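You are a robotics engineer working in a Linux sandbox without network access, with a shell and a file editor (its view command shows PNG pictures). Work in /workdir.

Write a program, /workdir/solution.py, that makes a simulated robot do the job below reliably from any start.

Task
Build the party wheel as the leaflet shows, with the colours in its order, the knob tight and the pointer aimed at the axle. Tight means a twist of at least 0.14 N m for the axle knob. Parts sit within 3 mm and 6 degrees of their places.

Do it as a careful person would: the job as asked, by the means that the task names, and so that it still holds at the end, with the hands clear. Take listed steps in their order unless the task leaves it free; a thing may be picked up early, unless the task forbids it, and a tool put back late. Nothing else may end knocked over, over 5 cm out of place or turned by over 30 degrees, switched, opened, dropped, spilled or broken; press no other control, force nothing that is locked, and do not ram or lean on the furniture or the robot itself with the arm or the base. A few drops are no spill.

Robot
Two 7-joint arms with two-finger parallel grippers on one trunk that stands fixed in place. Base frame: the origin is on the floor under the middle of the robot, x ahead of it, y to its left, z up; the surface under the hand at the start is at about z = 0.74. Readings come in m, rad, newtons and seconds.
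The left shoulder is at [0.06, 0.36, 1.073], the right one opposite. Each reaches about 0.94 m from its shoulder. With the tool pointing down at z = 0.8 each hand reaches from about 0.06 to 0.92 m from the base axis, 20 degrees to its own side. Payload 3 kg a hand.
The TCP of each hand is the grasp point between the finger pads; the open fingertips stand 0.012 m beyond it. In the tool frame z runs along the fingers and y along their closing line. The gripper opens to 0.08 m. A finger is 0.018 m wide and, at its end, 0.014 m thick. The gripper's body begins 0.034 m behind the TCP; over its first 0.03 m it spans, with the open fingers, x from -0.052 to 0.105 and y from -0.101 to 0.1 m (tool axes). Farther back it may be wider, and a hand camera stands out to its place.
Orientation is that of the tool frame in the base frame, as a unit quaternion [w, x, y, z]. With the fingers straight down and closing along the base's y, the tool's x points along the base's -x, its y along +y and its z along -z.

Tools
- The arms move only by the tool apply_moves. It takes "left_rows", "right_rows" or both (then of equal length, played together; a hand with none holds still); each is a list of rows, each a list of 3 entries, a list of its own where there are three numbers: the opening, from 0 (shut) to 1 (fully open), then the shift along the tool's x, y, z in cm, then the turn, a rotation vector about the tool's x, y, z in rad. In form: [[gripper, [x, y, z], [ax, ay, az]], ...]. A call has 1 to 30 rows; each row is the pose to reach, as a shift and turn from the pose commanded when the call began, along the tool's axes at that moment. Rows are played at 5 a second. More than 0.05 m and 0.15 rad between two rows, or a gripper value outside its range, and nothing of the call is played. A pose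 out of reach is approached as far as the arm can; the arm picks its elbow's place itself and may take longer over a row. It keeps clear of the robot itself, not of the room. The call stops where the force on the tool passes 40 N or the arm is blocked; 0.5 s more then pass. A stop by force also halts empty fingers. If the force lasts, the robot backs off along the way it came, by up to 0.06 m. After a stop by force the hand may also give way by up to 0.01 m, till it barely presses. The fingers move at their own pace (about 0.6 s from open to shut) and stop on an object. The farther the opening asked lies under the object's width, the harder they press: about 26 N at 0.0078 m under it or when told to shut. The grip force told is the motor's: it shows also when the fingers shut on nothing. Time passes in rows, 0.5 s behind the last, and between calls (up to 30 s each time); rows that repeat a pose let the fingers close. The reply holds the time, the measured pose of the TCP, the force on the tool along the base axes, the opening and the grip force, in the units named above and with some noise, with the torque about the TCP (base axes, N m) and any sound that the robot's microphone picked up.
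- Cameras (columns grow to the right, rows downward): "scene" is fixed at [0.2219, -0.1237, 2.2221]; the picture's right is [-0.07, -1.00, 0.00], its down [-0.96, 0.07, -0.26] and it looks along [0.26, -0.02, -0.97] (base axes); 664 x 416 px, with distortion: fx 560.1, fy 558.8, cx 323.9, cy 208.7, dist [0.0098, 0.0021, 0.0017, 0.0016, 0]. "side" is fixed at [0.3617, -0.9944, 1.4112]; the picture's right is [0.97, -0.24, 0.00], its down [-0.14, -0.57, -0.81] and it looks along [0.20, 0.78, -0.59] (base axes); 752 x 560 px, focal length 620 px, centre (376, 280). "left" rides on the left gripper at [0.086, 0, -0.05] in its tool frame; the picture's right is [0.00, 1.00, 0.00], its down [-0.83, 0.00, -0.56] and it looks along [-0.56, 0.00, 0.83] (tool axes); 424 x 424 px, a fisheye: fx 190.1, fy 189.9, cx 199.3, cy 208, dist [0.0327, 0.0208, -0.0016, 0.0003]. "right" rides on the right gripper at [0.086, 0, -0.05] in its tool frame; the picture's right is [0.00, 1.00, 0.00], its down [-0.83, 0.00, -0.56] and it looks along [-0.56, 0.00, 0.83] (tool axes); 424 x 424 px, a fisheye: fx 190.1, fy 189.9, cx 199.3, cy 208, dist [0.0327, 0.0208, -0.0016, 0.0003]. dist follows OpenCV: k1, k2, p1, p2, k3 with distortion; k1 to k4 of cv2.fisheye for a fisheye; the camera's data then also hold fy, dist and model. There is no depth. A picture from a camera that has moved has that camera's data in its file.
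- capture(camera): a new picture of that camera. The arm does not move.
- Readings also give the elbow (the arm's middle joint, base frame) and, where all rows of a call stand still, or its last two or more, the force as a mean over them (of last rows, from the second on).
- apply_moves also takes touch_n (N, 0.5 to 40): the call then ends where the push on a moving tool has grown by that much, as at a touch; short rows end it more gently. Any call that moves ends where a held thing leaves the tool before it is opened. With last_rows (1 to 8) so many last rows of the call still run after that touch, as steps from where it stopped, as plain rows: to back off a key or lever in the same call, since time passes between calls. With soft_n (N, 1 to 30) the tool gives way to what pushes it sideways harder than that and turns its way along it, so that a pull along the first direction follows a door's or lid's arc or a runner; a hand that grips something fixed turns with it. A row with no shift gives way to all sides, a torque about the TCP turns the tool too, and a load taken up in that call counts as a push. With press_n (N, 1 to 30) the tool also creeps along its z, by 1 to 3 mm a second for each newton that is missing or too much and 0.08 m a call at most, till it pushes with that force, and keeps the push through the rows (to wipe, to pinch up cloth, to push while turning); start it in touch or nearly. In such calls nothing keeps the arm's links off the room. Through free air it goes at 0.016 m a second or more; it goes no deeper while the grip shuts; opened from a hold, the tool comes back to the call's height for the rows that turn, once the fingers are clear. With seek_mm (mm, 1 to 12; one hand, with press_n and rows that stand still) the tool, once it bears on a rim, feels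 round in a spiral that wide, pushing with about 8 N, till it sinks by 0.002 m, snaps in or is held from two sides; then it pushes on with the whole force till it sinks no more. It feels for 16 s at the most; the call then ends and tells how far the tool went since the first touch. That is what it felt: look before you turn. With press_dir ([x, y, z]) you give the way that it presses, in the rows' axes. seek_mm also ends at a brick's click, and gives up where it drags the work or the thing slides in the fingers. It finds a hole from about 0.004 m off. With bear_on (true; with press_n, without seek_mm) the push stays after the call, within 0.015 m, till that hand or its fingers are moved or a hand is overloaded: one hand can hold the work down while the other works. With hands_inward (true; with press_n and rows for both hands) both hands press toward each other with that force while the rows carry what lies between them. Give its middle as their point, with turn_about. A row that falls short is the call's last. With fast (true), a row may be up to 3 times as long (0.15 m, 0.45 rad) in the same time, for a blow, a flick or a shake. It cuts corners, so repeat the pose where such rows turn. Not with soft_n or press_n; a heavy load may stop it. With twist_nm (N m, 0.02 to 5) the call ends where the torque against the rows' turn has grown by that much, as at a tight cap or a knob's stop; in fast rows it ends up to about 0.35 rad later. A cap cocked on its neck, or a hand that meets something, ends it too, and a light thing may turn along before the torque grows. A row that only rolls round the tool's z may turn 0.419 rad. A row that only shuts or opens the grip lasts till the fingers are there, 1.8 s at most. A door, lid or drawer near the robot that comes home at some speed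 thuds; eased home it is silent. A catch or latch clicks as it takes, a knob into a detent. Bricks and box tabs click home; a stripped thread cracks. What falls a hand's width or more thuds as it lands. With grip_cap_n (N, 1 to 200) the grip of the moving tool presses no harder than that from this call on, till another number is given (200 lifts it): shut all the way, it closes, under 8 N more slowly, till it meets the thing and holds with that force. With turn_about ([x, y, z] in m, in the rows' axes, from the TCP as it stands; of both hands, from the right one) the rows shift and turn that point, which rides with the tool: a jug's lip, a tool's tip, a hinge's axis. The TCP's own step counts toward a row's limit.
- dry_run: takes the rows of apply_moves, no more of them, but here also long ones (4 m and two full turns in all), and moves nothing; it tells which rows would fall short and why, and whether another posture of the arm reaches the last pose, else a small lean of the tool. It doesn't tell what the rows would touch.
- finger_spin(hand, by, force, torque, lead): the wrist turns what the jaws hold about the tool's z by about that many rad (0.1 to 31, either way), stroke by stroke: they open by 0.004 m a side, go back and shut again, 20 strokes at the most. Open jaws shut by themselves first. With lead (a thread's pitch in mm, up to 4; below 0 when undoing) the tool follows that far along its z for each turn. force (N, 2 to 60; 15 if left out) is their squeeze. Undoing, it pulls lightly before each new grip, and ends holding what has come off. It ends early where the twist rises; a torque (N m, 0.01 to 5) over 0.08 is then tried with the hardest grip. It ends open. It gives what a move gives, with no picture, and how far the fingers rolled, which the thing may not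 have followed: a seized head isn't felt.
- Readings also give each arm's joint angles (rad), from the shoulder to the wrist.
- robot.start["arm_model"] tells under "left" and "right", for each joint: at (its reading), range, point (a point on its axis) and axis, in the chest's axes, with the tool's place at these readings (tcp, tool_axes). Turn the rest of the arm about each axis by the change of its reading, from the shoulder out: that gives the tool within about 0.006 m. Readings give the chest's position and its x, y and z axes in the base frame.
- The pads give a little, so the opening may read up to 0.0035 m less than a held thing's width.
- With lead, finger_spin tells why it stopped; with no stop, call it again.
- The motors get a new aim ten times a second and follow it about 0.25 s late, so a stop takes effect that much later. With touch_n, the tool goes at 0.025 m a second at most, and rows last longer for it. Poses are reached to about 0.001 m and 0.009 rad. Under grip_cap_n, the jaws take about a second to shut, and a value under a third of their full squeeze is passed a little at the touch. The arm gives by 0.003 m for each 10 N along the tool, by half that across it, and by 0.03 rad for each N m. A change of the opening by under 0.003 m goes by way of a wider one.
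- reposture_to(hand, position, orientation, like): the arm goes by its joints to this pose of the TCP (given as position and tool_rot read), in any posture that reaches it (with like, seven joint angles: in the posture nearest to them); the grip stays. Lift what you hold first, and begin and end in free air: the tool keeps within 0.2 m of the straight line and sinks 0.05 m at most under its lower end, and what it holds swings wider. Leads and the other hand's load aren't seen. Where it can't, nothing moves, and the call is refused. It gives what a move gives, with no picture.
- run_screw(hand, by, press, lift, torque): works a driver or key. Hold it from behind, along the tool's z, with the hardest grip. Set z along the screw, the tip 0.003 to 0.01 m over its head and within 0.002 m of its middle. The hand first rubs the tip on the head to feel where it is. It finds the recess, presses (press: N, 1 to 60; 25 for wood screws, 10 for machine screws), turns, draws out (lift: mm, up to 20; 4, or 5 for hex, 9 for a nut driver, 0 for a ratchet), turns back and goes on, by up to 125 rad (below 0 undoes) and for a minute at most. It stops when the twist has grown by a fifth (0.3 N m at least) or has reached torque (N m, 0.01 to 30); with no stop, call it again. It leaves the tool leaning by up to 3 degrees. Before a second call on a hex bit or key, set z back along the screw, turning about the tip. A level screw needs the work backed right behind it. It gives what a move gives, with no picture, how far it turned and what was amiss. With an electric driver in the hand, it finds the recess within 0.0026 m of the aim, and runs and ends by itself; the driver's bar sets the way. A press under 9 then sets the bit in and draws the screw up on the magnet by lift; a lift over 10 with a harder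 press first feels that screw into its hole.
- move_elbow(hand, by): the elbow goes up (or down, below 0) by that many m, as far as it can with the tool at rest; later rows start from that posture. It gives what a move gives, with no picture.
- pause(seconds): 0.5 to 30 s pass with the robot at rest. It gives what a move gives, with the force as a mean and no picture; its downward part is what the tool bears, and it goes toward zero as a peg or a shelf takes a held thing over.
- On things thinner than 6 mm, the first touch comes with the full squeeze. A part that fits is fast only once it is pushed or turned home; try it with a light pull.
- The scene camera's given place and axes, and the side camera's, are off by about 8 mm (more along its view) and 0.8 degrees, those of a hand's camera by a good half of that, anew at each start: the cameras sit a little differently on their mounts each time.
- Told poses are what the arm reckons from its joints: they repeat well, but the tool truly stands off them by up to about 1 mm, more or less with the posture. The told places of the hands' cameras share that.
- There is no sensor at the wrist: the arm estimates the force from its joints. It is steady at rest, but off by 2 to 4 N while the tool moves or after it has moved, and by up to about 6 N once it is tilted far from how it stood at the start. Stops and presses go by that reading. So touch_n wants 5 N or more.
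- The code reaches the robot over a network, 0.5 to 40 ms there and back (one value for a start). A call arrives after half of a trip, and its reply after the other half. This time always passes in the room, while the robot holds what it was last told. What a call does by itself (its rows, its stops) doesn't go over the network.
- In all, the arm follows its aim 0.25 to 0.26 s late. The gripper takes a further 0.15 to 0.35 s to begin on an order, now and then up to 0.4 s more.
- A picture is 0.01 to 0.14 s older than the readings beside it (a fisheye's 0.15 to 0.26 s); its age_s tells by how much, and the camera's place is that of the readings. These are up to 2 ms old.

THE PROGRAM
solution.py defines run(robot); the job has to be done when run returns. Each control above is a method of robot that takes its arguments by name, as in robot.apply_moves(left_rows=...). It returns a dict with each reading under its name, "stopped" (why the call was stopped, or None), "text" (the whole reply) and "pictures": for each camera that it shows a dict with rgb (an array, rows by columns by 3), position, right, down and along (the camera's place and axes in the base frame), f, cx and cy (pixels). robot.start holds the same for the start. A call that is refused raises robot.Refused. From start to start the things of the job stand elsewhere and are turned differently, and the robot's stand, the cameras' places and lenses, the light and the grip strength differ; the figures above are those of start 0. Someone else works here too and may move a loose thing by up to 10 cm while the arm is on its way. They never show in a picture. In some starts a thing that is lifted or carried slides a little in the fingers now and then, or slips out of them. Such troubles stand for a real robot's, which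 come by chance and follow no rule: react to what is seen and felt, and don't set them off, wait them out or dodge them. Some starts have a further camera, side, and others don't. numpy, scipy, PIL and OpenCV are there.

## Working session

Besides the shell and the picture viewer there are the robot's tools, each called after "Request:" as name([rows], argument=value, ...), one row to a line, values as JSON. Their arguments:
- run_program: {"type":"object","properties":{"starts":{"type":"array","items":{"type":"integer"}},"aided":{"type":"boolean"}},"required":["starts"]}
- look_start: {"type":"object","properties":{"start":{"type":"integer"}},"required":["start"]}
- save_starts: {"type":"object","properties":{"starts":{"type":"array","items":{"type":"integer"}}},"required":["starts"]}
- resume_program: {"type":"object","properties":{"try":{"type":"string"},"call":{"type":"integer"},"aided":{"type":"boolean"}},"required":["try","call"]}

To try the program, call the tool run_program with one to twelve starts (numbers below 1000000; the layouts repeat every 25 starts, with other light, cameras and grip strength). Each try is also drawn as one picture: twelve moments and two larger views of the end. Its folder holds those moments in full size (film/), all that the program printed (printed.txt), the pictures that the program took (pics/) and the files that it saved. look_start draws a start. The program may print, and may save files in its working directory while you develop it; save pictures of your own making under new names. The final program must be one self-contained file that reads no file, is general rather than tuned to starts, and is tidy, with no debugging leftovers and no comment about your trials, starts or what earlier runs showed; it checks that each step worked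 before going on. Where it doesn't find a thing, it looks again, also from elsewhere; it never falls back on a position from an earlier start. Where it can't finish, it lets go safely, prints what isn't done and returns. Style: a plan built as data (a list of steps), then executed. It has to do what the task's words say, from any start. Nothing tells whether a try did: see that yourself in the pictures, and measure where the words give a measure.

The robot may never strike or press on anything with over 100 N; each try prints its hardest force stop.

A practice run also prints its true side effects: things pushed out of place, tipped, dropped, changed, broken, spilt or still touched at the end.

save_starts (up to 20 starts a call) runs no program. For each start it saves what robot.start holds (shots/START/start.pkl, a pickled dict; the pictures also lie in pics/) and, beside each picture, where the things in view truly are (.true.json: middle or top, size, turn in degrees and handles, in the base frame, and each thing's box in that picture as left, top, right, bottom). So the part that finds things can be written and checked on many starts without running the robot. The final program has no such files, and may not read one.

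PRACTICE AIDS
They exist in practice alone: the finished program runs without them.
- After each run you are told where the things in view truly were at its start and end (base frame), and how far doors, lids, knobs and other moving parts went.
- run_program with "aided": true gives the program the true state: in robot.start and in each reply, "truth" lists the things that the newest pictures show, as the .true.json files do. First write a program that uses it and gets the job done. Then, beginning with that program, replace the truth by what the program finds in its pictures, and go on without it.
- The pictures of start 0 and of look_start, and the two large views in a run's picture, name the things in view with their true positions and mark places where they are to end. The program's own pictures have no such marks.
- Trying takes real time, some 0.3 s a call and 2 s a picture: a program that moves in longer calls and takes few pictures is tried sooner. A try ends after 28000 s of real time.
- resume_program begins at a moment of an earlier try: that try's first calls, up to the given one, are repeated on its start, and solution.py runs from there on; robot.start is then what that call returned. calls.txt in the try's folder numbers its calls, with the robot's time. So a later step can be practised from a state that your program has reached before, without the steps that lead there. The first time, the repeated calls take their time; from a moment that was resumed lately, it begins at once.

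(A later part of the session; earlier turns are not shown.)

```bash
cd /workdir && cat src/d_find.py
```

```text
# ---------------------------------------------------------------- finding things

TRACE, FOUND, SURE, PLAIN = 0.07, 0.2, 0.3, 0.42
IN_SIGHT, CLOSE_UP = 0.3, 0.85
FAIR_SHARE = 0.35
BRASS = (Colour((28, 70), (0.6, 1), (0.15, 9)), Colour((35, 70), (0.15, 1), (0.5, 9)))
WOOD = (Colour((29.8, 38), (0.44, 0.76), (0.28, 1)),)
BLACK = (Colour(saturation=(0, 0.42), value=(0, 0.3)), Colour(saturation=(0, 0.2), value=(0, 0.42)))
WEDGE_COLOURS = {"red": (Colour((-12, 15), (0.22, 1), (0.33, 9)),),
                 "orange": (Colour((16, 27), (0.5, 1), (0.45, 9)), Colour((16, 31), (0.36, 1), (0.7, 9))),
                 "yellow": (Colour((42, 58), (0.35, 1), (0.42, 9)),),
                 "green": (Colour((110, 155), (0.18, 1), (0.3, 9)),),
                 "blue": (Colour((205, 235), (0.18, 1), (0.25, 9)),),
                 "purple": (Colour((255, 300), (0.14, 1), (0.25, 9)),)}


@dataclass(eq=False)
class Kind:
    """What a thing looks like. `rests` are the ways it can lie, each with the range of turns that look different."""
    model: Model
    colours: tuple
    rests: list

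    def coloured(self, hsv):
        return np.any([colour.holds(hsv) for colour in self.colours], axis=0)

    def nearest_rest(self, T):
        return min(self.rests, key=lambda rest: abs(tilt_of(rest[0]) - tilt_of(T)))

    def turns(self, T):
        """The range of turns that look different when the thing lies as in this pose."""
        return self.nearest_rest(T)[1]

    def at_rest(self, T):
        """The pose on the table that is nearest to this one."""
        rest, middle = self.nearest_rest(T)[0], pose(centre_of(self.model, T))
        axis = UP if tilt_of(rest) < 0.1 else unit(T[:3, 2] * (1, 1, 0))
        T = middle @ swung(T[:3, 2], axis) @ inv(middle) @ T
        if tilt_of(rest) > 0.1:
            T = T @ spin(-wrap(np.arctan2(T[2, 0], T[2, 1]), np.pi / 2))
        return shift(z=TABLE_Z - moved(T, self.model.corners)[:, 2].min()) @ T


def upright(turns, first=0):
    return [(spin(np.radians(first)), np.radians(turns))]


def lying(half_width, middle):
    return [(shift(z=half_width * MM) @ pitch(np.pi / 2) @ shift(z=-middle * MM), 2 * np.pi)]


KINDS = {
    "leaflet": Kind(LEAFLET, (Colour(saturation=(0, 0.2), value=(0.4, 9)),), upright(90, first=-45)),
    "plinth": Kind(PLINTH, (Colour((95, 155), (0.12, 1), (0.12, 0.65)),), upright(360)),
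    "disc": Kind(DISC, (Colour((15, 100), (0, 0.3), (0.45, 9)),), upright(60)),
    "rack": Kind(RACK, WOOD, upright(180)),
    **{f"{name} wedge": Kind(WEDGE, colours, upright(360)) for name, colours in WEDGE_COLOURS.items()},
    "stand": Kind(STAND, WOOD, upright(90)),
    "pointer": Kind(POINTER, BLACK, upright(360)),
    "knob": Kind(KNOB, BLACK, upright(0)),
    "washer": Kind(WASHER, (Colour(saturation=(0, 0.26), value=(0.25, 9)),), upright(0)),
    "ring": Kind(RING, BRASS, upright(0)),
    "post": Kind(POST, WOOD, upright(90) + lying(7.7, 35)),
    "peg": Kind(PEG, BRASS, upright(0) + lying(5.8, 19)),
}


def centre_of(model, T):
    return moved(T, model.solids[0].middle)


def radius_of(model, T):
    """How far a model's main body spreads, seen from above."""
    return np.linalg.norm((moved(T, model.solids[0].corners) - centre_of(model, T))[:, :2], axis=1).max()


def proposals(kind, rest, views, masks, area, floor):
    """Poses, best first, at which the pictures show a patch of the kind's colour and footprint on the table."""
    middle, radius = centre_of(kind.model, rest), radius_of(kind.model, rest)
    body = moved(rest, kind.model.solids[0].corners) - middle
    cell = max(2 * MM, radius / 20)
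    xs, ys = (np.arange(low - radius, high + radius, cell) for low, high in area.T)
    ground = np.dstack([*np.meshgrid(xs, ys), np.full((len(ys), len(xs)), floor + middle[2])])
    total, weight = 0, 0.03
    for view, mask in zip(views, masks):
        detail, pixels = view.detail(ground)
        detail = detail * sample(mask, pixels)
        total, weight = total + detail * sample(kind.coloured(view.hsv).astype(np.float32), pixels), weight + detail
    coloured = (total / weight).astype(np.float32)
    half = int(radius / cell) + 4
    yaws = np.arange(0, max(kind.turns(rest), 0.01) - 1e-6, np.radians(7.5))
    scores = []
    for yaw in yaws:
        inner = np.zeros((2 * half + 1,) * 2, np.float32)
        outline = moved(spin(yaw), body)[:, :2] / cell + half
        cv2.fillConvexPoly(inner, cv2.convexHull((outline * 16).astype(np.int32)), 1, shift=4)
        outer = cv2.dilate(inner, np.ones((7, 7))) - cv2.dilate(inner, np.ones((3, 3)))
        scores.append(cv2.filter2D(coloured, -1, inner / inner.sum() - 0.9 * outer / outer.sum()))
    best, turn = np.max(scores, axis=0), np.argmax(scores, axis=0)
    best *= ((ground[..., :2] > area[0]) & (ground[..., :2] < area[1])).all(2)
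    peaks = np.argwhere((best == ndimage.maximum_filter(best, 7)) & (best > max(0.08, 0.25 * best.max())))
    return [shift(xs[i], ys[j], floor) @ spin(yaws[turn[j, i]]) @ shift(-middle[0], -middle[1]) @ rest
            for j, i in peaks[np.argsort(-best[tuple(peaks.T)])]]


def best_views(model, T, views, count=3):
    """The views that show a model best, with a weight for each."""
    corners = moved(T, model.corners[::max(1, len(model.corners) // 24)])
    details = np.array([view.detail(corners)[0].mean() for view in views])
    order = [i for i in np.argsort(-details)[:count] if details[i] > max(0.02, 0.25 * details.max())]
    return [views[i] for i in order], np.sqrt(details[order])


def fit(model, T, views, screens, spread, reaches=(4, 2.5, 1.5, 1.5), frame=None, most=250):
    """Refine a pose by the edges; `spread` is the doubt of a shift and a turn, at the model's middle or in a frame."""
    middle, spread = pose(centre_of(model, T)) if frame is None else frame, np.asarray(spread, float)
    cameras = [inv(view.camera) for view in views]
    hiding = [[(m, C @ S) for m, S in view.fingers() + list(screens)] for view, C in zip(views, cameras)]

    def posed(x):
        full = np.zeros(6)
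        full[spread > 0] = x
        return middle @ pose(full[:3], full[3:]) @ inv(middle) @ T

    x, supports = adjust(lambda x: [(view, model, C @ posed(x), H, most) for view, C, H in zip(views, cameras, hiding)],
                         spread[spread > 0], reaches)
    return posed(x), np.array(supports)


def sweep(model, T, views, weights, screens, offsets, yaws=(0,), slants=((0, 0, 0),), pivot=None):
    """Of a pose turned by each yaw, slanted and shifted by each offset, the one that the edges bear out best."""
    middle, tried = pose(centre_of(model, T) if pivot is None else pivot), []
    for yaw, slant in itertools.product(yaws, slants):
        turned = middle @ pose(turn=slant) @ spin(yaw) @ inv(middle) @ T
        found = [search(view, model, turned, offsets, view.fingers() + screens) for view in views]
        support = sum(weight * share * support for weight, (support, share) in zip(weights, found))
        tried.append((support.max(), pose(offsets[support.argmax()]) @ turned))
    return max(tried, key=lambda t: t[0])[1]


def best_turn(model, T, view, screens, reach, pivot):
    """A pose turned round a point as the picture bears out best; no turn is preferred."""
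    def turned(yaw):
        return pose(pivot) @ spin(yaw) @ pose(-pivot) @ T

    def merit(yaw):
        return search(view, model, turned(yaw), grid(0, 1), screens, 300)[0][0] - 0.04 * min(abs(yaw) / 0.05, 1)

    return turned(max(np.linspace(-reach, reach, 49), key=merit))


def evidence(kind, T, view, offsets, screens, alike, sideways=1.0):
    """How well edges and colour bear out a pose moved by each offset, and the share of the edges that counts.

    Edges in front of the bodies that look `alike` don't count, upright ones in the picture only by `sideways`.
    """
    camera = inv(view.camera)
    sight = Sight(view, kind.model, camera @ T, [(model, camera @ S) for model, S in view.fingers() + screens], 200)
    at, normals = sight.lines(camera @ T)
    outside, coloured = view.mask([(kind.model, T)]), kind.coloured(view.hsv).astype(np.float32)
    outward = sample(outside, at + 3 * normals) - sample(outside, at - 3 * normals)
    at = view.lens(moved(camera @ T, sight.points) + (offsets @ camera[:3, :3].T)[:, None])
    contrast = outward * (sample(coloured, at - 2 * normals) - sample(coloured, at + 2 * normals))
    weight = sight.weight * (sideways + (1 - sideways) * np.abs(normals[:, 1]))
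    counts = sample(view.mask(alike), at) * weight / (weight.sum() + 1e-9)
    return (counts * (sight.agreement(at, normals) + 0.4 * contrast)).sum(1), counts.sum(1)


def in_fingers(kind, T, view, play, alike):
    """The pose of a held thing that may have gone aside, sagged and tipped between the pads by about `play`."""
    (aside, sag, tip), tried = play, []
    frame = pose(view.tool[:3, 3]) @ spin(np.arctan2(-view.tool[0, 1], view.tool[1, 1]))
    steps = np.array(list(itertools.product(aside * np.linspace(-2.5, 2.5, 7), [0], sag * np.linspace(-2.5, 2.5, 51))))
    offsets = steps @ frame[:3, :3].T
    for angle in tip * np.linspace(-2.5, 2.5, 11):
        tipped = frame @ pitch(angle) @ inv(frame) @ T
        support, counted = evidence(kind, tipped, view, offsets, [], alike, 0.13)
        change = np.minimum(np.linalg.norm(steps, axis=1) / (2.5 * MM) + abs(angle) / 0.1, 1)
        merit = support - 0.5 * counted - 0.13 * change - 0.02 * ((steps[:, 0] / aside) ** 2 + (angle / tip) ** 2)
        tried.append((merit.max(), pose(offsets[merit.argmax()]) @ tipped))
    spread = (min(aside, MM), 0.7 * MM, min(sag, 0.7 * MM), 0, min(tip, 0.015), 0.01 if kind.turns(T) else 0)
    fitted, support = fit(kind.model, max(tried, key=lambda t: t[0])[1], [view], [], spread, (2.5, 1.5, 1.5), frame)
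    return fitted if support[0] > TRACE else T


def colour_share(kind, T, view, screens):
    """The share of the thing's main body, as far as it is in sight, that shows in its colour."""
    body = kind.model.solids[0]
    picks = np.random.default_rng(0).integers(len(body.corners), size=(3, 80))
    points = moved(T, body.middle + 0.9 * (body.corners[picks].mean(0) - body.middle))
    detail, pixels = view.detail(points)
    seen = detail > 0
    for model, S in screens:
        seen &= ~model.hides(moved(inv(S), points), moved(inv(S), view.camera[:3, 3]))
    return ((kind.coloured(sample(view.hsv, pixels)) & seen).sum() + FAIR_SHARE) / (seen.sum() + 1)


@dataclass
class Finding:
    """A pose, how well edges and colour bear it out (0 to 1), and how well the place was in sight."""
    pose: np.ndarray
    score: float = 0.0
    sight: float = 0.0
    edges: float = 0.0

    @property
    def certainty(self):
        return self.score * min(1.0, self.sight / 0.55)


def examine(kind, T, views, screens, doubt=None):
    """Look for a thing within `doubt` of a pose, on the same level; with no doubt given, the pose is a rough guess."""
    model, radius, turns = kind.model, radius_of(kind.model, T), kind.turns(T)
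    views, weights = best_views(model, T, views)
    if not views:
        return Finding(T)
    if doubt is None:
        doubt, step = max(9 * MM, radius / 7), min(0.2, max(0.04, 4 * MM / radius))
        yaws = np.arange(-turns / 2, turns / 2 + 1e-6, step)
        T = sweep(model, T, views[:2], weights, screens, grid(doubt, doubt / 6), yaws)
        if radius > 0.08:
            T = fit(model, T, views, screens, (doubt, doubt, 0, 0, 0, 0.05), (8, 6, 4, 2.5))[0]
            slides = np.arange(-radius, radius, 1.5 * MM)[:, None] / 2
            T = sweep(model, T, views, weights, screens, np.r_[slides * T[:3, 0], slides * T[:3, 1]])
        doubt = 3 * MM
    swing = min(0.2, doubt / radius) if turns else 0
    T = sweep(model, T, views, weights, screens, grid(doubt, max(MM, doubt / 7)), sorted({-swing, 0, swing}))
    return judge(kind, T, views, weights, screens, (doubt, doubt, 0, 0, 0, swing))


def examine_fallen(kind, T, views, screens):
    """Look for a thing near a rough guess; it may lie higher or lower, and aslant."""
    model, turns = kind.model, kind.turns(T)
    views, weights = best_views(model, T, views, 4)
    if len(views) < 2:
        return Finding(T)
    ways = level(np.r_[[(0, 0)], circle(1, 6)], 0)
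    rounds = [(12 * MM, np.arange(-turns / 2, turns / 2 + 1e-6, 0.2), ways[:1]),
              (9 * MM, (-0.2, 0, 0.2), np.r_[0.25 * ways, 0.5 * ways[1:]]),
              (4 * MM, (-0.08, 0, 0.08), 0.12 * ways)]
    for reach, yaws, slants in rounds:
        T = sweep(model, T, views, weights, screens, grid(reach, reach / 4, axes=3), yaws if turns else (0,), slants)
    aslant = judge(kind, T, views, weights, screens, (3 * MM, 3 * MM, 3 * MM, 0.1, 0.1, 0.1))
    flat = examine(kind, kind.at_rest(aslant.pose), views, screens, 5 * MM)
    return flat if flat.score > 0.85 * aslant.score else aslant


def judge(kind, T, views, weights, screens, spread):
    """Refine a pose and tell how well the views bear it out."""
    T, supports = fit(kind.model, T, views, screens, spread, (3, 2, 1.5, 1.5))
    colours = [colour_share(kind, T, view, screens) for view in views]
    shares = np.array([search(view, kind.model, T, grid(0, 1), view.fingers() + screens)[1] for view in views])
    sight = weights * shares + 1e-9
    edges = np.average(supports, weights=sight) * min(1.0, 3 * shares.max())
    return Finding(T, edges * min(1.0, np.average(colours, weights=sight) / FAIR_SHARE), sight.max(), edges)


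def find_table(views):
    """The low and high corner of the table's top, less a narrow border."""
    slides = np.outer(np.arange(-0.2, 0.2, 0.002), (0, 1, 0))
    T = sweep(TABLE, shift(0.7, -0.1, TABLE_Z), views, np.ones(len(views)), [], slides)
    return T[:2, 3] + np.outer((-1, 1), TABLE.corners.max(0)[:2] - 0.015)


def mount_by_fingers(views):
    """Where a camera sits on its hand, from where the fingers show. The views are told of it."""
    view, offsets = views[0], grid(16 * MM, 1.5 * MM, axes=3)
    support = sum(search(view, model, T, offsets)[0] for model, T in view.fingers())
    rough = pose(-offsets[support.argmax()] @ view.tool[:3, :3]) @ view.mount
    x, _ = adjust(lambda x: [(view, FINGER, inv(pose(x) @ rough) @ F, ()) for F in finger_poses(view.width)], [2 * MM] * 3)
    for view in views:
        view.mount = pose(x) @ rough
    return view.mount


def mount_by_landmarks(views, things):
    """A camera's place and turn on its hand, from the fingers and from large things seen in several views."""
    shown = [(view, k) for view in views for k, thing in enumerate(things)
             if examine(thing.kind, thing.pose, [view], [], 4 * MM).score > 0.3]

    def scene(x):
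        mount = views[0].mount @ pose(x[:3], x[3:6])
        poses = [shift(*y[:2]) @ thing.pose @ spin(y[2]) for thing, y in zip(things, x[6:].reshape(-1, 3))]
        fingers = [(FINGER, inv(mount) @ F) for F in finger_poses(views[0].width)]
        return ([(view, model, F, ()) for view in views[:2] for model, F in fingers]
                + [(view, things[k].model, inv(view.tool @ mount) @ poses[k], fingers) for view, k in shown])

    x, _ = adjust(scene, [2 * MM] * 3 + [0.008] * 3 + [3 * MM, 3 * MM, 0.03] * len(things))
    mount = views[0].mount @ pose(x[:3], x[3:6])
    for view in views:
        view.mount = mount
    return mount
```

```bash
cd /workdir && cat src/e_world.py
```

```text
# ---------------------------------------------------------------- what is where

SEARCH_ORDER = (("plinth", "disc"), ("leaflet", "rack"),
                ("stand", "pointer", "knob", "washer", "ring", *(f"{name} wedge" for name in WEDGE_COLOURS)),
                ("post", "peg"))
POST_IN_STAND = shift(z=5 * MM)
FLOORS = np.array([0, 18, 42]) * MM


@dataclass(eq=False)
class Thing:
    """A thing's `place` is its pose in the frame of its `base`, which is None for a thing that lies loose."""
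    name: str
    kind: Kind
    place: np.ndarray = None
    base: "Thing" = None
    lost: bool = True
    held: bool = False
    fitted: bool = False

    @property
    def pose(self):
        return self.place if self.base is None else self.base.pose @ self.place

    @pose.setter
    def pose(self, T):
        self.place = T if self.base is None else inv(self.base.pose) @ T

    @property
    def model(self):
        return self.kind.model

    def settle(self, T, base=None):
        self.base, self.lost, self.held = base, False, False
        self.pose = T


class World:
    """All things on the table, as last seen."""

    def __init__(self):
        self.things = [Thing(name, kind) for name, kind in KINDS.items() for _ in range(6 if name == "peg" else 1)]
        self.table = None

    def around(self, T, reach):
        return np.clip([T[:2, 3] - reach, T[:2, 3] + reach], *self.table)

    def __getitem__(self, name):
        return next(thing for thing in self.things if thing.name == name)

    def standing(self):
        return [thing for thing in self.things if not (thing.lost or thing.held)]

    def bodies(self, near=None, but=None):
        """The models and poses of the things that stand somewhere: all, or those near a pose."""
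        return [(thing.model, thing.pose) for thing in self.standing() if thing is not but
                and (near is None or apart(near, thing.pose) < 0.2 + thing.model.solids[0].radius)]

    def alike(self, thing):
        """The bodies that have a thing's colour and could be taken for it."""
        bodies = [(other.model, other.pose) for other in self.standing()
                  if other is not thing and other.kind.colours is thing.kind.colours]
        return bodies + ([(BUSH_RING, self["disc"].pose)] if thing.kind.colours is BRASS and not self["disc"].lost else [])

    def is_free(self, model, T):
        """Whether no known thing stands in this place."""
        points = np.array([centre_of(model, T)] * 2)
        points[1, 2] = moved(T, model.corners)[:, 2].min() + 2 * MM
        return all(m.distance(moved(inv(S), points)).min() > 1.5 * MM for m, S in self.bodies(T))

    def find(self, wanted, views, area=None, least=FOUND, screens=()):
        """Search the views for lost things: the large ones first, and of these the surest first."""
        area = self.table if area is None else area
        for names in SEARCH_ORDER:
            group = [thing for thing in wanted if thing.lost and thing.name in names]
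            if self["post"] in group and self.find_post_in_stand(views):
                group.remove(self["post"])
            masks = [view.mask(self.bodies() + list(screens)) for view in views] if group else []
            findings = []
            for kind in dict.fromkeys(thing.kind for thing in group):
                count = sum(thing.kind is kind for thing in group)
                for rest, _ in kind.rests:
                    poses = (T for T in proposals(kind, rest, views, masks, area, TABLE_Z) if self.is_free(kind.model, T))
                    findings += [(kind, examine(kind, T, views, self.bodies(T) + list(screens)))
                                 for T in itertools.islice(poses, count + 3)]
            for kind, finding in sorted(findings, key=lambda f: -f[1].certainty):
                thing = next((thing for thing in group if thing.lost and thing.kind is kind), None)
                if thing and finding.score > least and self.is_free(kind.model, finding.pose):
                    thing.settle(finding.pose)

    def find_fallen(self, thing, views, area):
        """Search for a thing that may have come down anywhere: on the table, on the plinth or on the wheel."""
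        kind, alike = thing.kind, self.alike(thing)
        printed = [(other.model, other.pose) for other in self.standing() if other.name == "leaflet"]
        masks, findings = [view.mask(alike + printed) for view in views], []
        for floor, (rest, _) in itertools.product(FLOORS, kind.rests):
            for T in proposals(kind, rest, views, masks, area, TABLE_Z + floor)[:2]:
                finding = examine_fallen(kind, T, views, self.bodies(T))
                middle = centre_of(kind.model, finding.pose)[None]
                if middle[0, 2] > TABLE_Z and all(model.distance(moved(inv(S), middle))[0] > 2 * MM for model, S in alike):
                    findings.append(finding)
        best = max(findings, key=lambda finding: finding.certainty, default=Finding(None))
        if best.certainty > 0.25:
            thing.settle(best.pose)

    def find_post_in_stand(self, views):
        post, stand = self["post"], self["stand"]
        if not stand.lost:
            T = stand.pose @ POST_IN_STAND
            if examine(post.kind, T, views, self.bodies(T), MM).score > 2 * TRACE:
                post.settle(T, stand)
        return not post.lost

    def track(self, view, exact=(), screens=()):
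        """Check each thing in sight against a new view. Those in `exact` are measured anew even if they haven't moved."""
        if self["disc"].fitted:
            self.track_wheel(view, list(screens))
        for thing in self.things:
            if thing.lost or thing.held or thing.base is not None or (thing.name == "plinth" and self["disc"].fitted):
                continue
            doubt = 6 * MM if thing in exact else 3 * MM
            finding = examine(thing.kind, thing.pose, [view], self.bodies(thing.pose, thing) + list(screens), doubt)
            if finding.sight < (0.5 * IN_SIGHT if thing in exact else IN_SIGHT):
                continue
            score = max(finding.score, finding.edges - 0.15)
            if score < SURE and self.has_moved(thing, view, score, screens):
                continue
            if score > FOUND and (thing in exact or finding.sight > CLOSE_UP):
                thing.pose = finding.pose

    def track_wheel(self, view, screens):
        """Measure the disc on its axle, and then the plinth's turn round that axle."""
        plinth, disc = self["plinth"], self["disc"]
        finding = self.measure_disc(view, screens)
        if finding.sight >= IN_SIGHT and finding.score < SURE and self.find_wheel([view], screens, finding.score + 0.1):
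            finding = self.measure_disc(view, screens)
        if finding.sight >= IN_SIGHT and finding.score > FOUND:
            axle, hiding = finding.pose[:3, 3], [(DISC, finding.pose), *screens]
            T = pose((axle - moved(plinth.pose, (AXLE_X * MM, 0, 0))) * (1, 1, 0)) @ plinth.pose
            T = best_turn(PLINTH, T, view, view.fingers() + hiding, 0.5, axle)
            plinth.pose = fit(PLINTH, T, [view], hiding, (0.5 * MM, 0.5 * MM, 0, 0, 0, 0.01), frame=finding.pose)[0]
            disc.pose = finding.pose

    def measure_disc(self, view, screens):
        """The fitted disc's pose: its middle from the rim, its turn from the bushes and from what sits in it."""
        disc = self["disc"]
        parts = [solid.placed(thing.place) for thing in self.things if thing.base is disc for solid in thing.model.solids]
        marks, whole = Model(DISC.solids[2:] + parts, DISC.lines[1:]), Model(DISC.solids + parts, DISC.lines, 1.5)
        screens = screens + [(thing.model, thing.pose) for thing in self.things if thing.fitted and thing.base is not disc
                             and thing.name in ("post", "pointer")]
        views, weights = best_views(DISC, disc.pose, [view])
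        if not views:
            return Finding(disc.pose)
        T = sweep(RIM, disc.pose, views, weights, screens, grid(6 * MM, MM))
        T = fit(RIM, T, views, screens, (2 * MM, 2 * MM, 0, 0, 0, 0), (3, 2))[0]
        T = best_turn(marks, T, view, view.fingers() + screens + [(RIM, T)], np.pi / 6, T[:3, 3])
        wedges = [thing for thing in self.things if thing.base is disc and thing.model is WEDGE]
        shown = [sum(colour_share(wedge.kind, T @ sixth @ wedge.place, view, screens) for wedge in wedges) for sixth in SIXTHS]
        if max(shown) > 2 * shown[0] + 0.4:
            T = T @ SIXTHS[np.argmax(shown)]
        T, support = fit(whole, T, views, screens, (MM, MM, 0, 0, 0, 0.015), (2.5, 1.5, 1.5), most=600)
        share = search(view, DISC, T, grid(0, 1), view.fingers() + screens)[1]
        return Finding(T, support[0] * min(1.0, 3 * share), weights[0] * share)

    def shows(self, thing, views, least):
        """Whether the views show a thing right where it should be. A peg has to stand out from its bush."""
        screens = self.bodies(thing.pose, thing)
        there, near = (examine(thing.kind, thing.pose, views, screens, doubt) for doubt in (MM, 5 * MM))
        if there.score < max(least, 0.8 * near.score) or apart(there.pose, thing.pose) > 2.2 * MM:
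            return False
        if thing.model is not PEG:
            return True
        support, counted = evidence(thing.kind, thing.pose, views[-1], grid(2 * MM, MM), screens, self.alike(thing))
        return counted.mean() > 0.55 and support.max() > 0.48 * counted[support.argmax()]

    def has_moved(self, thing, view, score, screens):
        """Look for a better match near a thing that shows poorly; it counts as lost if there is no trace of it."""
        thing.lost = True
        self.find([thing], [view], self.around(thing.pose, 0.13), max(FOUND, score + 0.1), screens)
        if thing.lost and score > TRACE:
            thing.lost = False
            return False
        return True

    def find_wheel(self, views, screens, least):
        """Find the disc's rim near where it was, then the plinth's turn under it."""
        plinth, disc = self["plinth"], self["disc"]
        views, weights = best_views(DISC, disc.pose, views)
        if not views:
            return False
        before = plinth.pose
        centred = sweep(DISC, disc.pose, views, weights, list(screens), grid(0.12, 2 * MM))
        plinth.pose = centred @ inv(disc.pose) @ before
        plinth.pose = sweep(PLINTH, plinth.pose, views, weights, [(DISC, centred), *screens], grid(2 * MM, MM),
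                            np.radians(np.arange(-60, 60)), pivot=centred[:3, 3])
        finding = examine(disc.kind, disc.pose, views, self.bodies(disc.pose, disc) + list(screens), 6 * MM)
        if finding.score < max(least, FOUND):
            plinth.pose = before
            return False
        disc.pose = finding.pose
        return True

    def colour_order(self, views):
        """The wedges' colours in the leaflet's view from above, anticlockwise from the pointer; None if unclear."""
        angles = np.radians(30 + 60 * np.arange(6)[:, None] + np.repeat([-12, 0, 12], 3))
        radii = np.tile([13, 18, 23], 3)
        spots = np.dstack([0 * angles, -117.5 - radii * np.cos(angles), 48 + radii * np.sin(angles)]) * MM
        spots = moved(self["leaflet"].pose @ PAGE, spots)
        votes, weight = np.zeros((6, 6)), 1e-9
        for view in views:
            detail, pixels = view.detail(spots)
            hue, saturation, _ = np.moveaxis(sample(view.hsv, pixels), -1, 0)
            for k, colours in enumerate(WEDGE_COLOURS.values()):
                likeness = np.exp(-(wrap(hue - np.mean(colours[0].hue), 360) / 20) ** 2) * (saturation > 0.25)
                votes[:, k] += (detail * likeness).sum(1)
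            weight = weight + detail.sum(1, keepdims=True)
        sectors, choices = linear_sum_assignment(-votes / weight)
        if (votes / weight)[sectors, choices].min() < 0.3:
            return None
        return [list(WEDGE_COLOURS)[k] for k in choices]
```

```bash
cd /workdir && cat src/f_plan.py
```

```text
# ---------------------------------------------------------------- choosing grasps and ways

HOVER = shift(z=0.05)
PLAY, LEEWAY = 0.014, 0.0015
LEANS, STEEPEST = np.radians([0, 15, 25, 35, 45, -15, -26]), np.radians(55)
WORK_MIDDLE = np.array([0.55, 0.0, TABLE_Z])
ROOM_LIMITS = np.array([1.1, 0.65])
ANY_TURN = [spin(np.radians(a)) for a in range(0, 360, 15)]


def all_round(width):
    return dict.fromkeys(range(0, 360, 15), width)


# For each part: the point between the pads, and its width for each turn of the hand (mm and degrees).
GRIPS = {RING: ((0, 0, 14.8), all_round(39.8)),
         DISC: ((0, 0, 28), all_round(32)),
         WEDGE: ((-2, 0, 21.7), {0: 9, 180: 9, 90: 18.3, 270: 18.3}),
         PEG: ((0, 0, 27), all_round(11.6)),
         WASHER: ((0, 0, 14.5), all_round(38)),
         KNOB: ((0, 0, 18), all_round(29.4)),
         POST: ((0, 0, 50), dict.fromkeys((0, 90, 180, 270), 15.4)),
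         POINTER: ((0, 0, 14.5), {0: 20, 180: 20})}


class Room:
    """What a hand and its load have to keep clear of."""

    def __init__(self, bodies, leeway=0.0):
        self.leeway = leeway
        self.cloud = np.concatenate([np.zeros((0, 3))] + [moved(T, model.cloud) for model, T in bodies])
        self.large = [(model, inv(T), moved(T, model.corners)) for model, T in bodies
                      if model.solids[0].radius > 0.03]

    def clearance(self, bodies, table=True):
        gaps = [0.03]
        for model, T in bodies:
            corners = moved(T, model.corners)
            low, high = corners.min(0) - 0.03, corners.max(0) + 0.03
            near = self.cloud[((self.cloud > low) & (self.cloud < high)).all(1)]
            gaps.append(model.distance(moved(inv(T), near)).min(initial=1))
            gaps += [m.distance(moved(S, corners)).min() for m, S, bounds in self.large
                     if (bounds.max(0) > low).all() and (bounds.min(0) < high).all()]
            gaps.append((ROOM_LIMITS - corners[:, :2]).min())
            if table:
                gaps.append(corners[:, 2].min() - TABLE_Z)
        return min(gaps)

    def strain(self, hand, T, opening):
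        """How awkward a pose is for a hand; infinite where it can't be taken."""
        slack, wind, across = hand.slack(T), hand.wind(T), -hand.side * T[1, 3]
        outward, ease = T[:2, 2] @ unit(T[:2, 3] - hand.shoulder[:2]), 50 * self.leeway
        if (slack < 0.005 - self.leeway or wind > ROLL_REACH + ease or across > 0.36 + 5 * self.leeway
                or (T[2, 2] > ease - 0.65 and outward > 0.4 and slack > 0.04)):
            return np.inf
        body, fingers = self.clearance(hand.body(T)), self.clearance(hand.fingers(T, opening), table=False)
        if min(body - 3 * MM, fingers - 1.2 * MM) < -self.leeway:
            return np.inf
        return (max(0, 1 - slack / 0.05) ** 2 * 2 + max(0, 1 - body / 0.02) ** 2 * 3 + max(0, 1 - fingers / 0.008) ** 2 * 2
                + (wind / 2.5) ** 4 + 3 * max(0, across - 0.1) + 10 * slack * max(0, outward))

    def way(self, hand, goal, load=()):
        """Stations that lead a hand and its load to a goal past everything."""
        def clearance(T):
            return self.clearance(hand.body(T) + hand.fingers(T, hand.opening) + [(m, T @ S) for m, S in load])

        def raised(T, z, back):
            return shift(*(back * unit(hand.shoulder[:2] - T[:2, 3])), max(0, z - T[2, 3])) @ T

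        start, ways = hand.tool, []
        wanted = min(0.02, clearance(start) - MM, clearance(goal) - MM)
        top = max(start[2, 3], goal[2, 3])
        options = [[goal]] + [[raised(start, z, 0), raised(start, z, back), raised(goal, z, back), raised(goal, z, 0), goal]
                              for back in (0, 0.1) for z in (top, top + 0.04, top + 0.1)]
        for stations in options:
            stations = [T for T, after in zip(stations, stations[1:] + [None])
                        if after is None or not (np.allclose(T, after) or np.allclose(T, start))]
            poses = hand.route(stations, 0.02)
            if min(hand.slack(T) for T in poses) > min(0.003, hand.slack(start) - MM):
                ways.append((min(clearance(T) for T in poses), stations))
                if ways[-1][0] >= wanted:
                    break
        gap, stations = max(ways, key=lambda way: way[0], default=(-1, None))
        if gap < min(wanted, 5 * MM):
            raise Trouble(f"there is no clear way for the {hand.name} hand")
        return stations


@dataclass
class Grasp:
    """A hand's hold on a thing: `grip` is the tool's pose in the thing's frame."""
    thing: Thing
    hand: Hand
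    grip: np.ndarray
    width: float
    cost: float
    play: float = PLAY
    taken: np.ndarray = None

    def sag(self, T):
        """How much lower than at first the thing now hangs in the fingers, when it has this pose."""
        return (T @ (self.grip - self.taken))[2, 3]

    @property
    def opening(self):
        return min(FULL_WIDTH, self.width + self.play)


def grasps(thing, T, hands, room, cramped=False):
    """The ways to take a thing that lies in this pose, easiest first. Cramped ways are tried if there is no other."""
    point, widths = GRIPS[thing.model]
    point, floor = moved(T, np.array(point) * MM), moved(T, thing.model.corners)[:, 2].min()
    play, skews, leans = (PLAY / 2, (0, -5, 5), [*LEANS, STEEPEST]) if cramped else (PLAY, (0,), LEANS)
    own, found = Room([(thing.model, T)]), []
    for (turn, width), skew, lean in itertools.product(widths.items(), skews, leans):
        closing = (T @ spin(np.radians(turn + skew)))[:3, 1]
        depth = FINGER_TIP * np.cos(lean) + FINGER_HALF * abs(np.sin(lean))
        tool = (shift(point[0], point[1], depth + max(point[2] - FINGER_TIP, floor + 1.5 * MM))
                @ spin(np.arctan2(-closing[0], closing[1])) @ DOWN @ pitch(lean))
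        if abs(closing[2]) < 0.36 and own.clearance([(PALM, tool)]) > 3 * MM:
            for hand in hands:
                cost = (room.strain(hand, tool, width * MM + play) + abs(lean) * (2 if lean > 0 else 3)
                        + 4 * abs(closing[2]) + 0.05 * abs(skew) + 0.3 * apart(hand.tool, tool))
                found += [Grasp(thing, hand, inv(T) @ tool, width * MM, cost, play)] if cost < np.inf else []
    return sorted(found, key=lambda grasp: grasp.cost) if found or cramped else grasps(thing, T, hands, room, True)


def touches(thing, hands, room):
    """The ways to set one fingertip of the open hand on top of a thing, easiest first."""
    body, *rest = thing.model.solids
    corners = moved(thing.pose, body.corners)
    top = corners[corners[:, 2] > corners[:, 2].max() - 0.1 * MM]
    middle = np.r_[centre_of(thing.model, thing.pose)[:2], top[0, 2]]
    spots = [middle, *(middle + 0.75 * (top[np.unique((top[:, :2] @ circle(1, 8).T).argmax(0))] - middle))]
    own, found = Room([(Model(rest), thing.pose)] if rest else []), []
    for spot, turn, lean, side, hand in itertools.product(spots, ANY_TURN, LEANS, (1, -1), hands):
        tip = shift(-FINGER_HALF * np.sign(lean), side * (FULL_WIDTH / 2 + 7 * MM), FINGER_TIP)
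        tool = pose(spot) @ turn @ DOWN @ pitch(lean) @ inv(tip)
        cost = room.strain(hand, tool, FULL_WIDTH) + abs(lean) + 20 * np.linalg.norm(spot - middle)
        gap = own.clearance(hand.fingers(tool, FULL_WIDTH), table=False) if cost < np.inf else -1
        if gap > -1.5 * MM:
            found.append(Grasp(thing, hand, inv(thing.pose) @ tool, FULL_WIDTH, cost + 500 * max(0, 3 * MM - gap)))
    return sorted(found, key=lambda grasp: grasp.cost)


def tows(thing, hands, room):
    """(cost, grasp, goal) for drawing a thing over the table to a place where it can be taken."""
    T, ends, found = thing.pose, [], []
    wanted = min(5 * MM, room.clearance([(thing.model, T)], table=False) - 0.5 * MM)
    for way in level(circle(0.01, 16), 0):
        path = list(itertools.takewhile(lambda S: room.clearance([(thing.model, S)], table=False) > wanted,
                                        (pose(k * way) @ T for k in range(1, 10))))
        if len(path) > 2 and apart(path[-1], pose(WORK_MIDDLE)) < apart(T, pose(WORK_MIDDLE)) + 0.04:
            picks = grasps(thing, path[-1], hands, room)
            ends.append((picks[0].cost if picks else 9 + 20 * apart(path[-1], pose(WORK_MIDDLE)), path))
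    for grasp in touches(thing, hands, room)[:12]:
        for cost, path in sorted(ends, key=lambda end: end[0]):
            if all(room.strain(grasp.hand, S @ grasp.grip, FULL_WIDTH) < grasp.cost + 2 for S in path):
                found.append((grasp.cost + cost, grasp, path[-1]))
                break
    return sorted(found, key=lambda tow: tow[0])


def hauls(thing, handle, wheel, others, hands):
    """(cost, grasp, goal) for sliding the wheel by a part on its axle, away from a thing that lies too close to it."""
    def slid(S, but=None):
        return [(part.model, S @ part.pose) for part in wheel if part is not but]

    around, raised = Room(others + [(thing.model, thing.pose)]), shift(z=4 * MM if handle.model is DISC else 0)
    holds = grasps(handle, raised @ handle.pose, hands, Room(others + slid(np.eye(4), handle)))[:6]
    wanted, found = min(0.015, around.clearance(slid(np.eye(4))[:2], table=False) - MM), []
    for way in level(circle(0.01, 16), 0):
        for k in range(1, 14):
            S = pose(k * way)
            axle = (S @ handle.pose)[:2, 3]
            if around.clearance(slid(S)[:2], table=False) < wanted or (np.abs(axle - (0.55, -0.1)) > (0.15, 0.3)).any():
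                break
            picks = grasps(thing, thing.pose, hands, Room(others + slid(S))) if k % 4 == 1 and k > 1 else []
            for hold in holds if picks else []:
                if around.strain(hold.hand, S @ raised @ handle.pose @ hold.grip, hold.opening) < np.inf:
                    grip = inv(handle.pose) @ raised @ handle.pose @ hold.grip
                    found.append((hold.cost + picks[0].cost + 0.4 * k, replace(hold, grip=grip), S @ handle.pose))
                    break
    return sorted(found, key=lambda haul: haul[0])


class Goals:
    """The poses in which a thing may be put, and how awkward each is with a given grasp."""

    def __init__(self, poses, room, straight=False):
        self.poses, self.room, self.straight, self.known = poses, room, straight, {}

    def ranked(self, grasp):
        """(cost, index) of the goals that can be reached, easiest first."""
        costs = []
        for tool in np.array(self.poses) @ grasp.grip:
            key = (grasp.hand.name, grasp.width, tuple(tool.round(4).ravel()))
                lean = np.arcsin(np.clip(tool[2, 0], -1, 1))
                self.known[key] = (np.inf if self.straight and abs(lean) > 0.1 else
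                                   self.room.strain(grasp.hand, tool, grasp.opening) + abs(lean) * (1 if lean > 0 else 8))
            costs.append(self.known[key])
        return sorted((cost, i) for i, cost in enumerate(costs) if cost < np.inf)

    def transfers(self, picks, margin=1.0):
        """(cost, grasp, goal) for the easiest ways to bring a thing to one of the goals."""
        found = []
        for grasp in picks:
            if found and grasp.cost > min(cost for cost, _, _ in found) + margin:
                break
            found += [(grasp.cost + cost, grasp, self.poses[i]) for cost, i in self.ranked(grasp)[:2]]
        return sorted(found, key=lambda transfer: transfer[0])


def free_spots(model, room, near, count):
    """Places on the open table for a thing, well clear of the others and not far from a pose."""
    spots = [shift(x, y, TABLE_Z) for x in np.arange(0.38, 0.76, 0.04) for y in np.arange(-0.5, 0.37, 0.04)]
    radius = radius_of(model, np.eye(4))
    gaps = [np.linalg.norm(room.cloud[:, :2] - T[:2, 3], axis=1).min(initial=1) - radius for T in spots]
    spots = [(apart(T, near) + 3 * max(0, 0.07 - gap), T) for T, gap in zip(spots, gaps)
             if gap > 0.025 and room.clearance([(model, T)], table=False) > 0.02]
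    chosen = []
    for _, T in sorted(spots, key=lambda spot: spot[0]):
        if len(chosen) < count and all(apart(T, other) > 0.07 for other in chosen):
            chosen.append(T)
    return chosen
```

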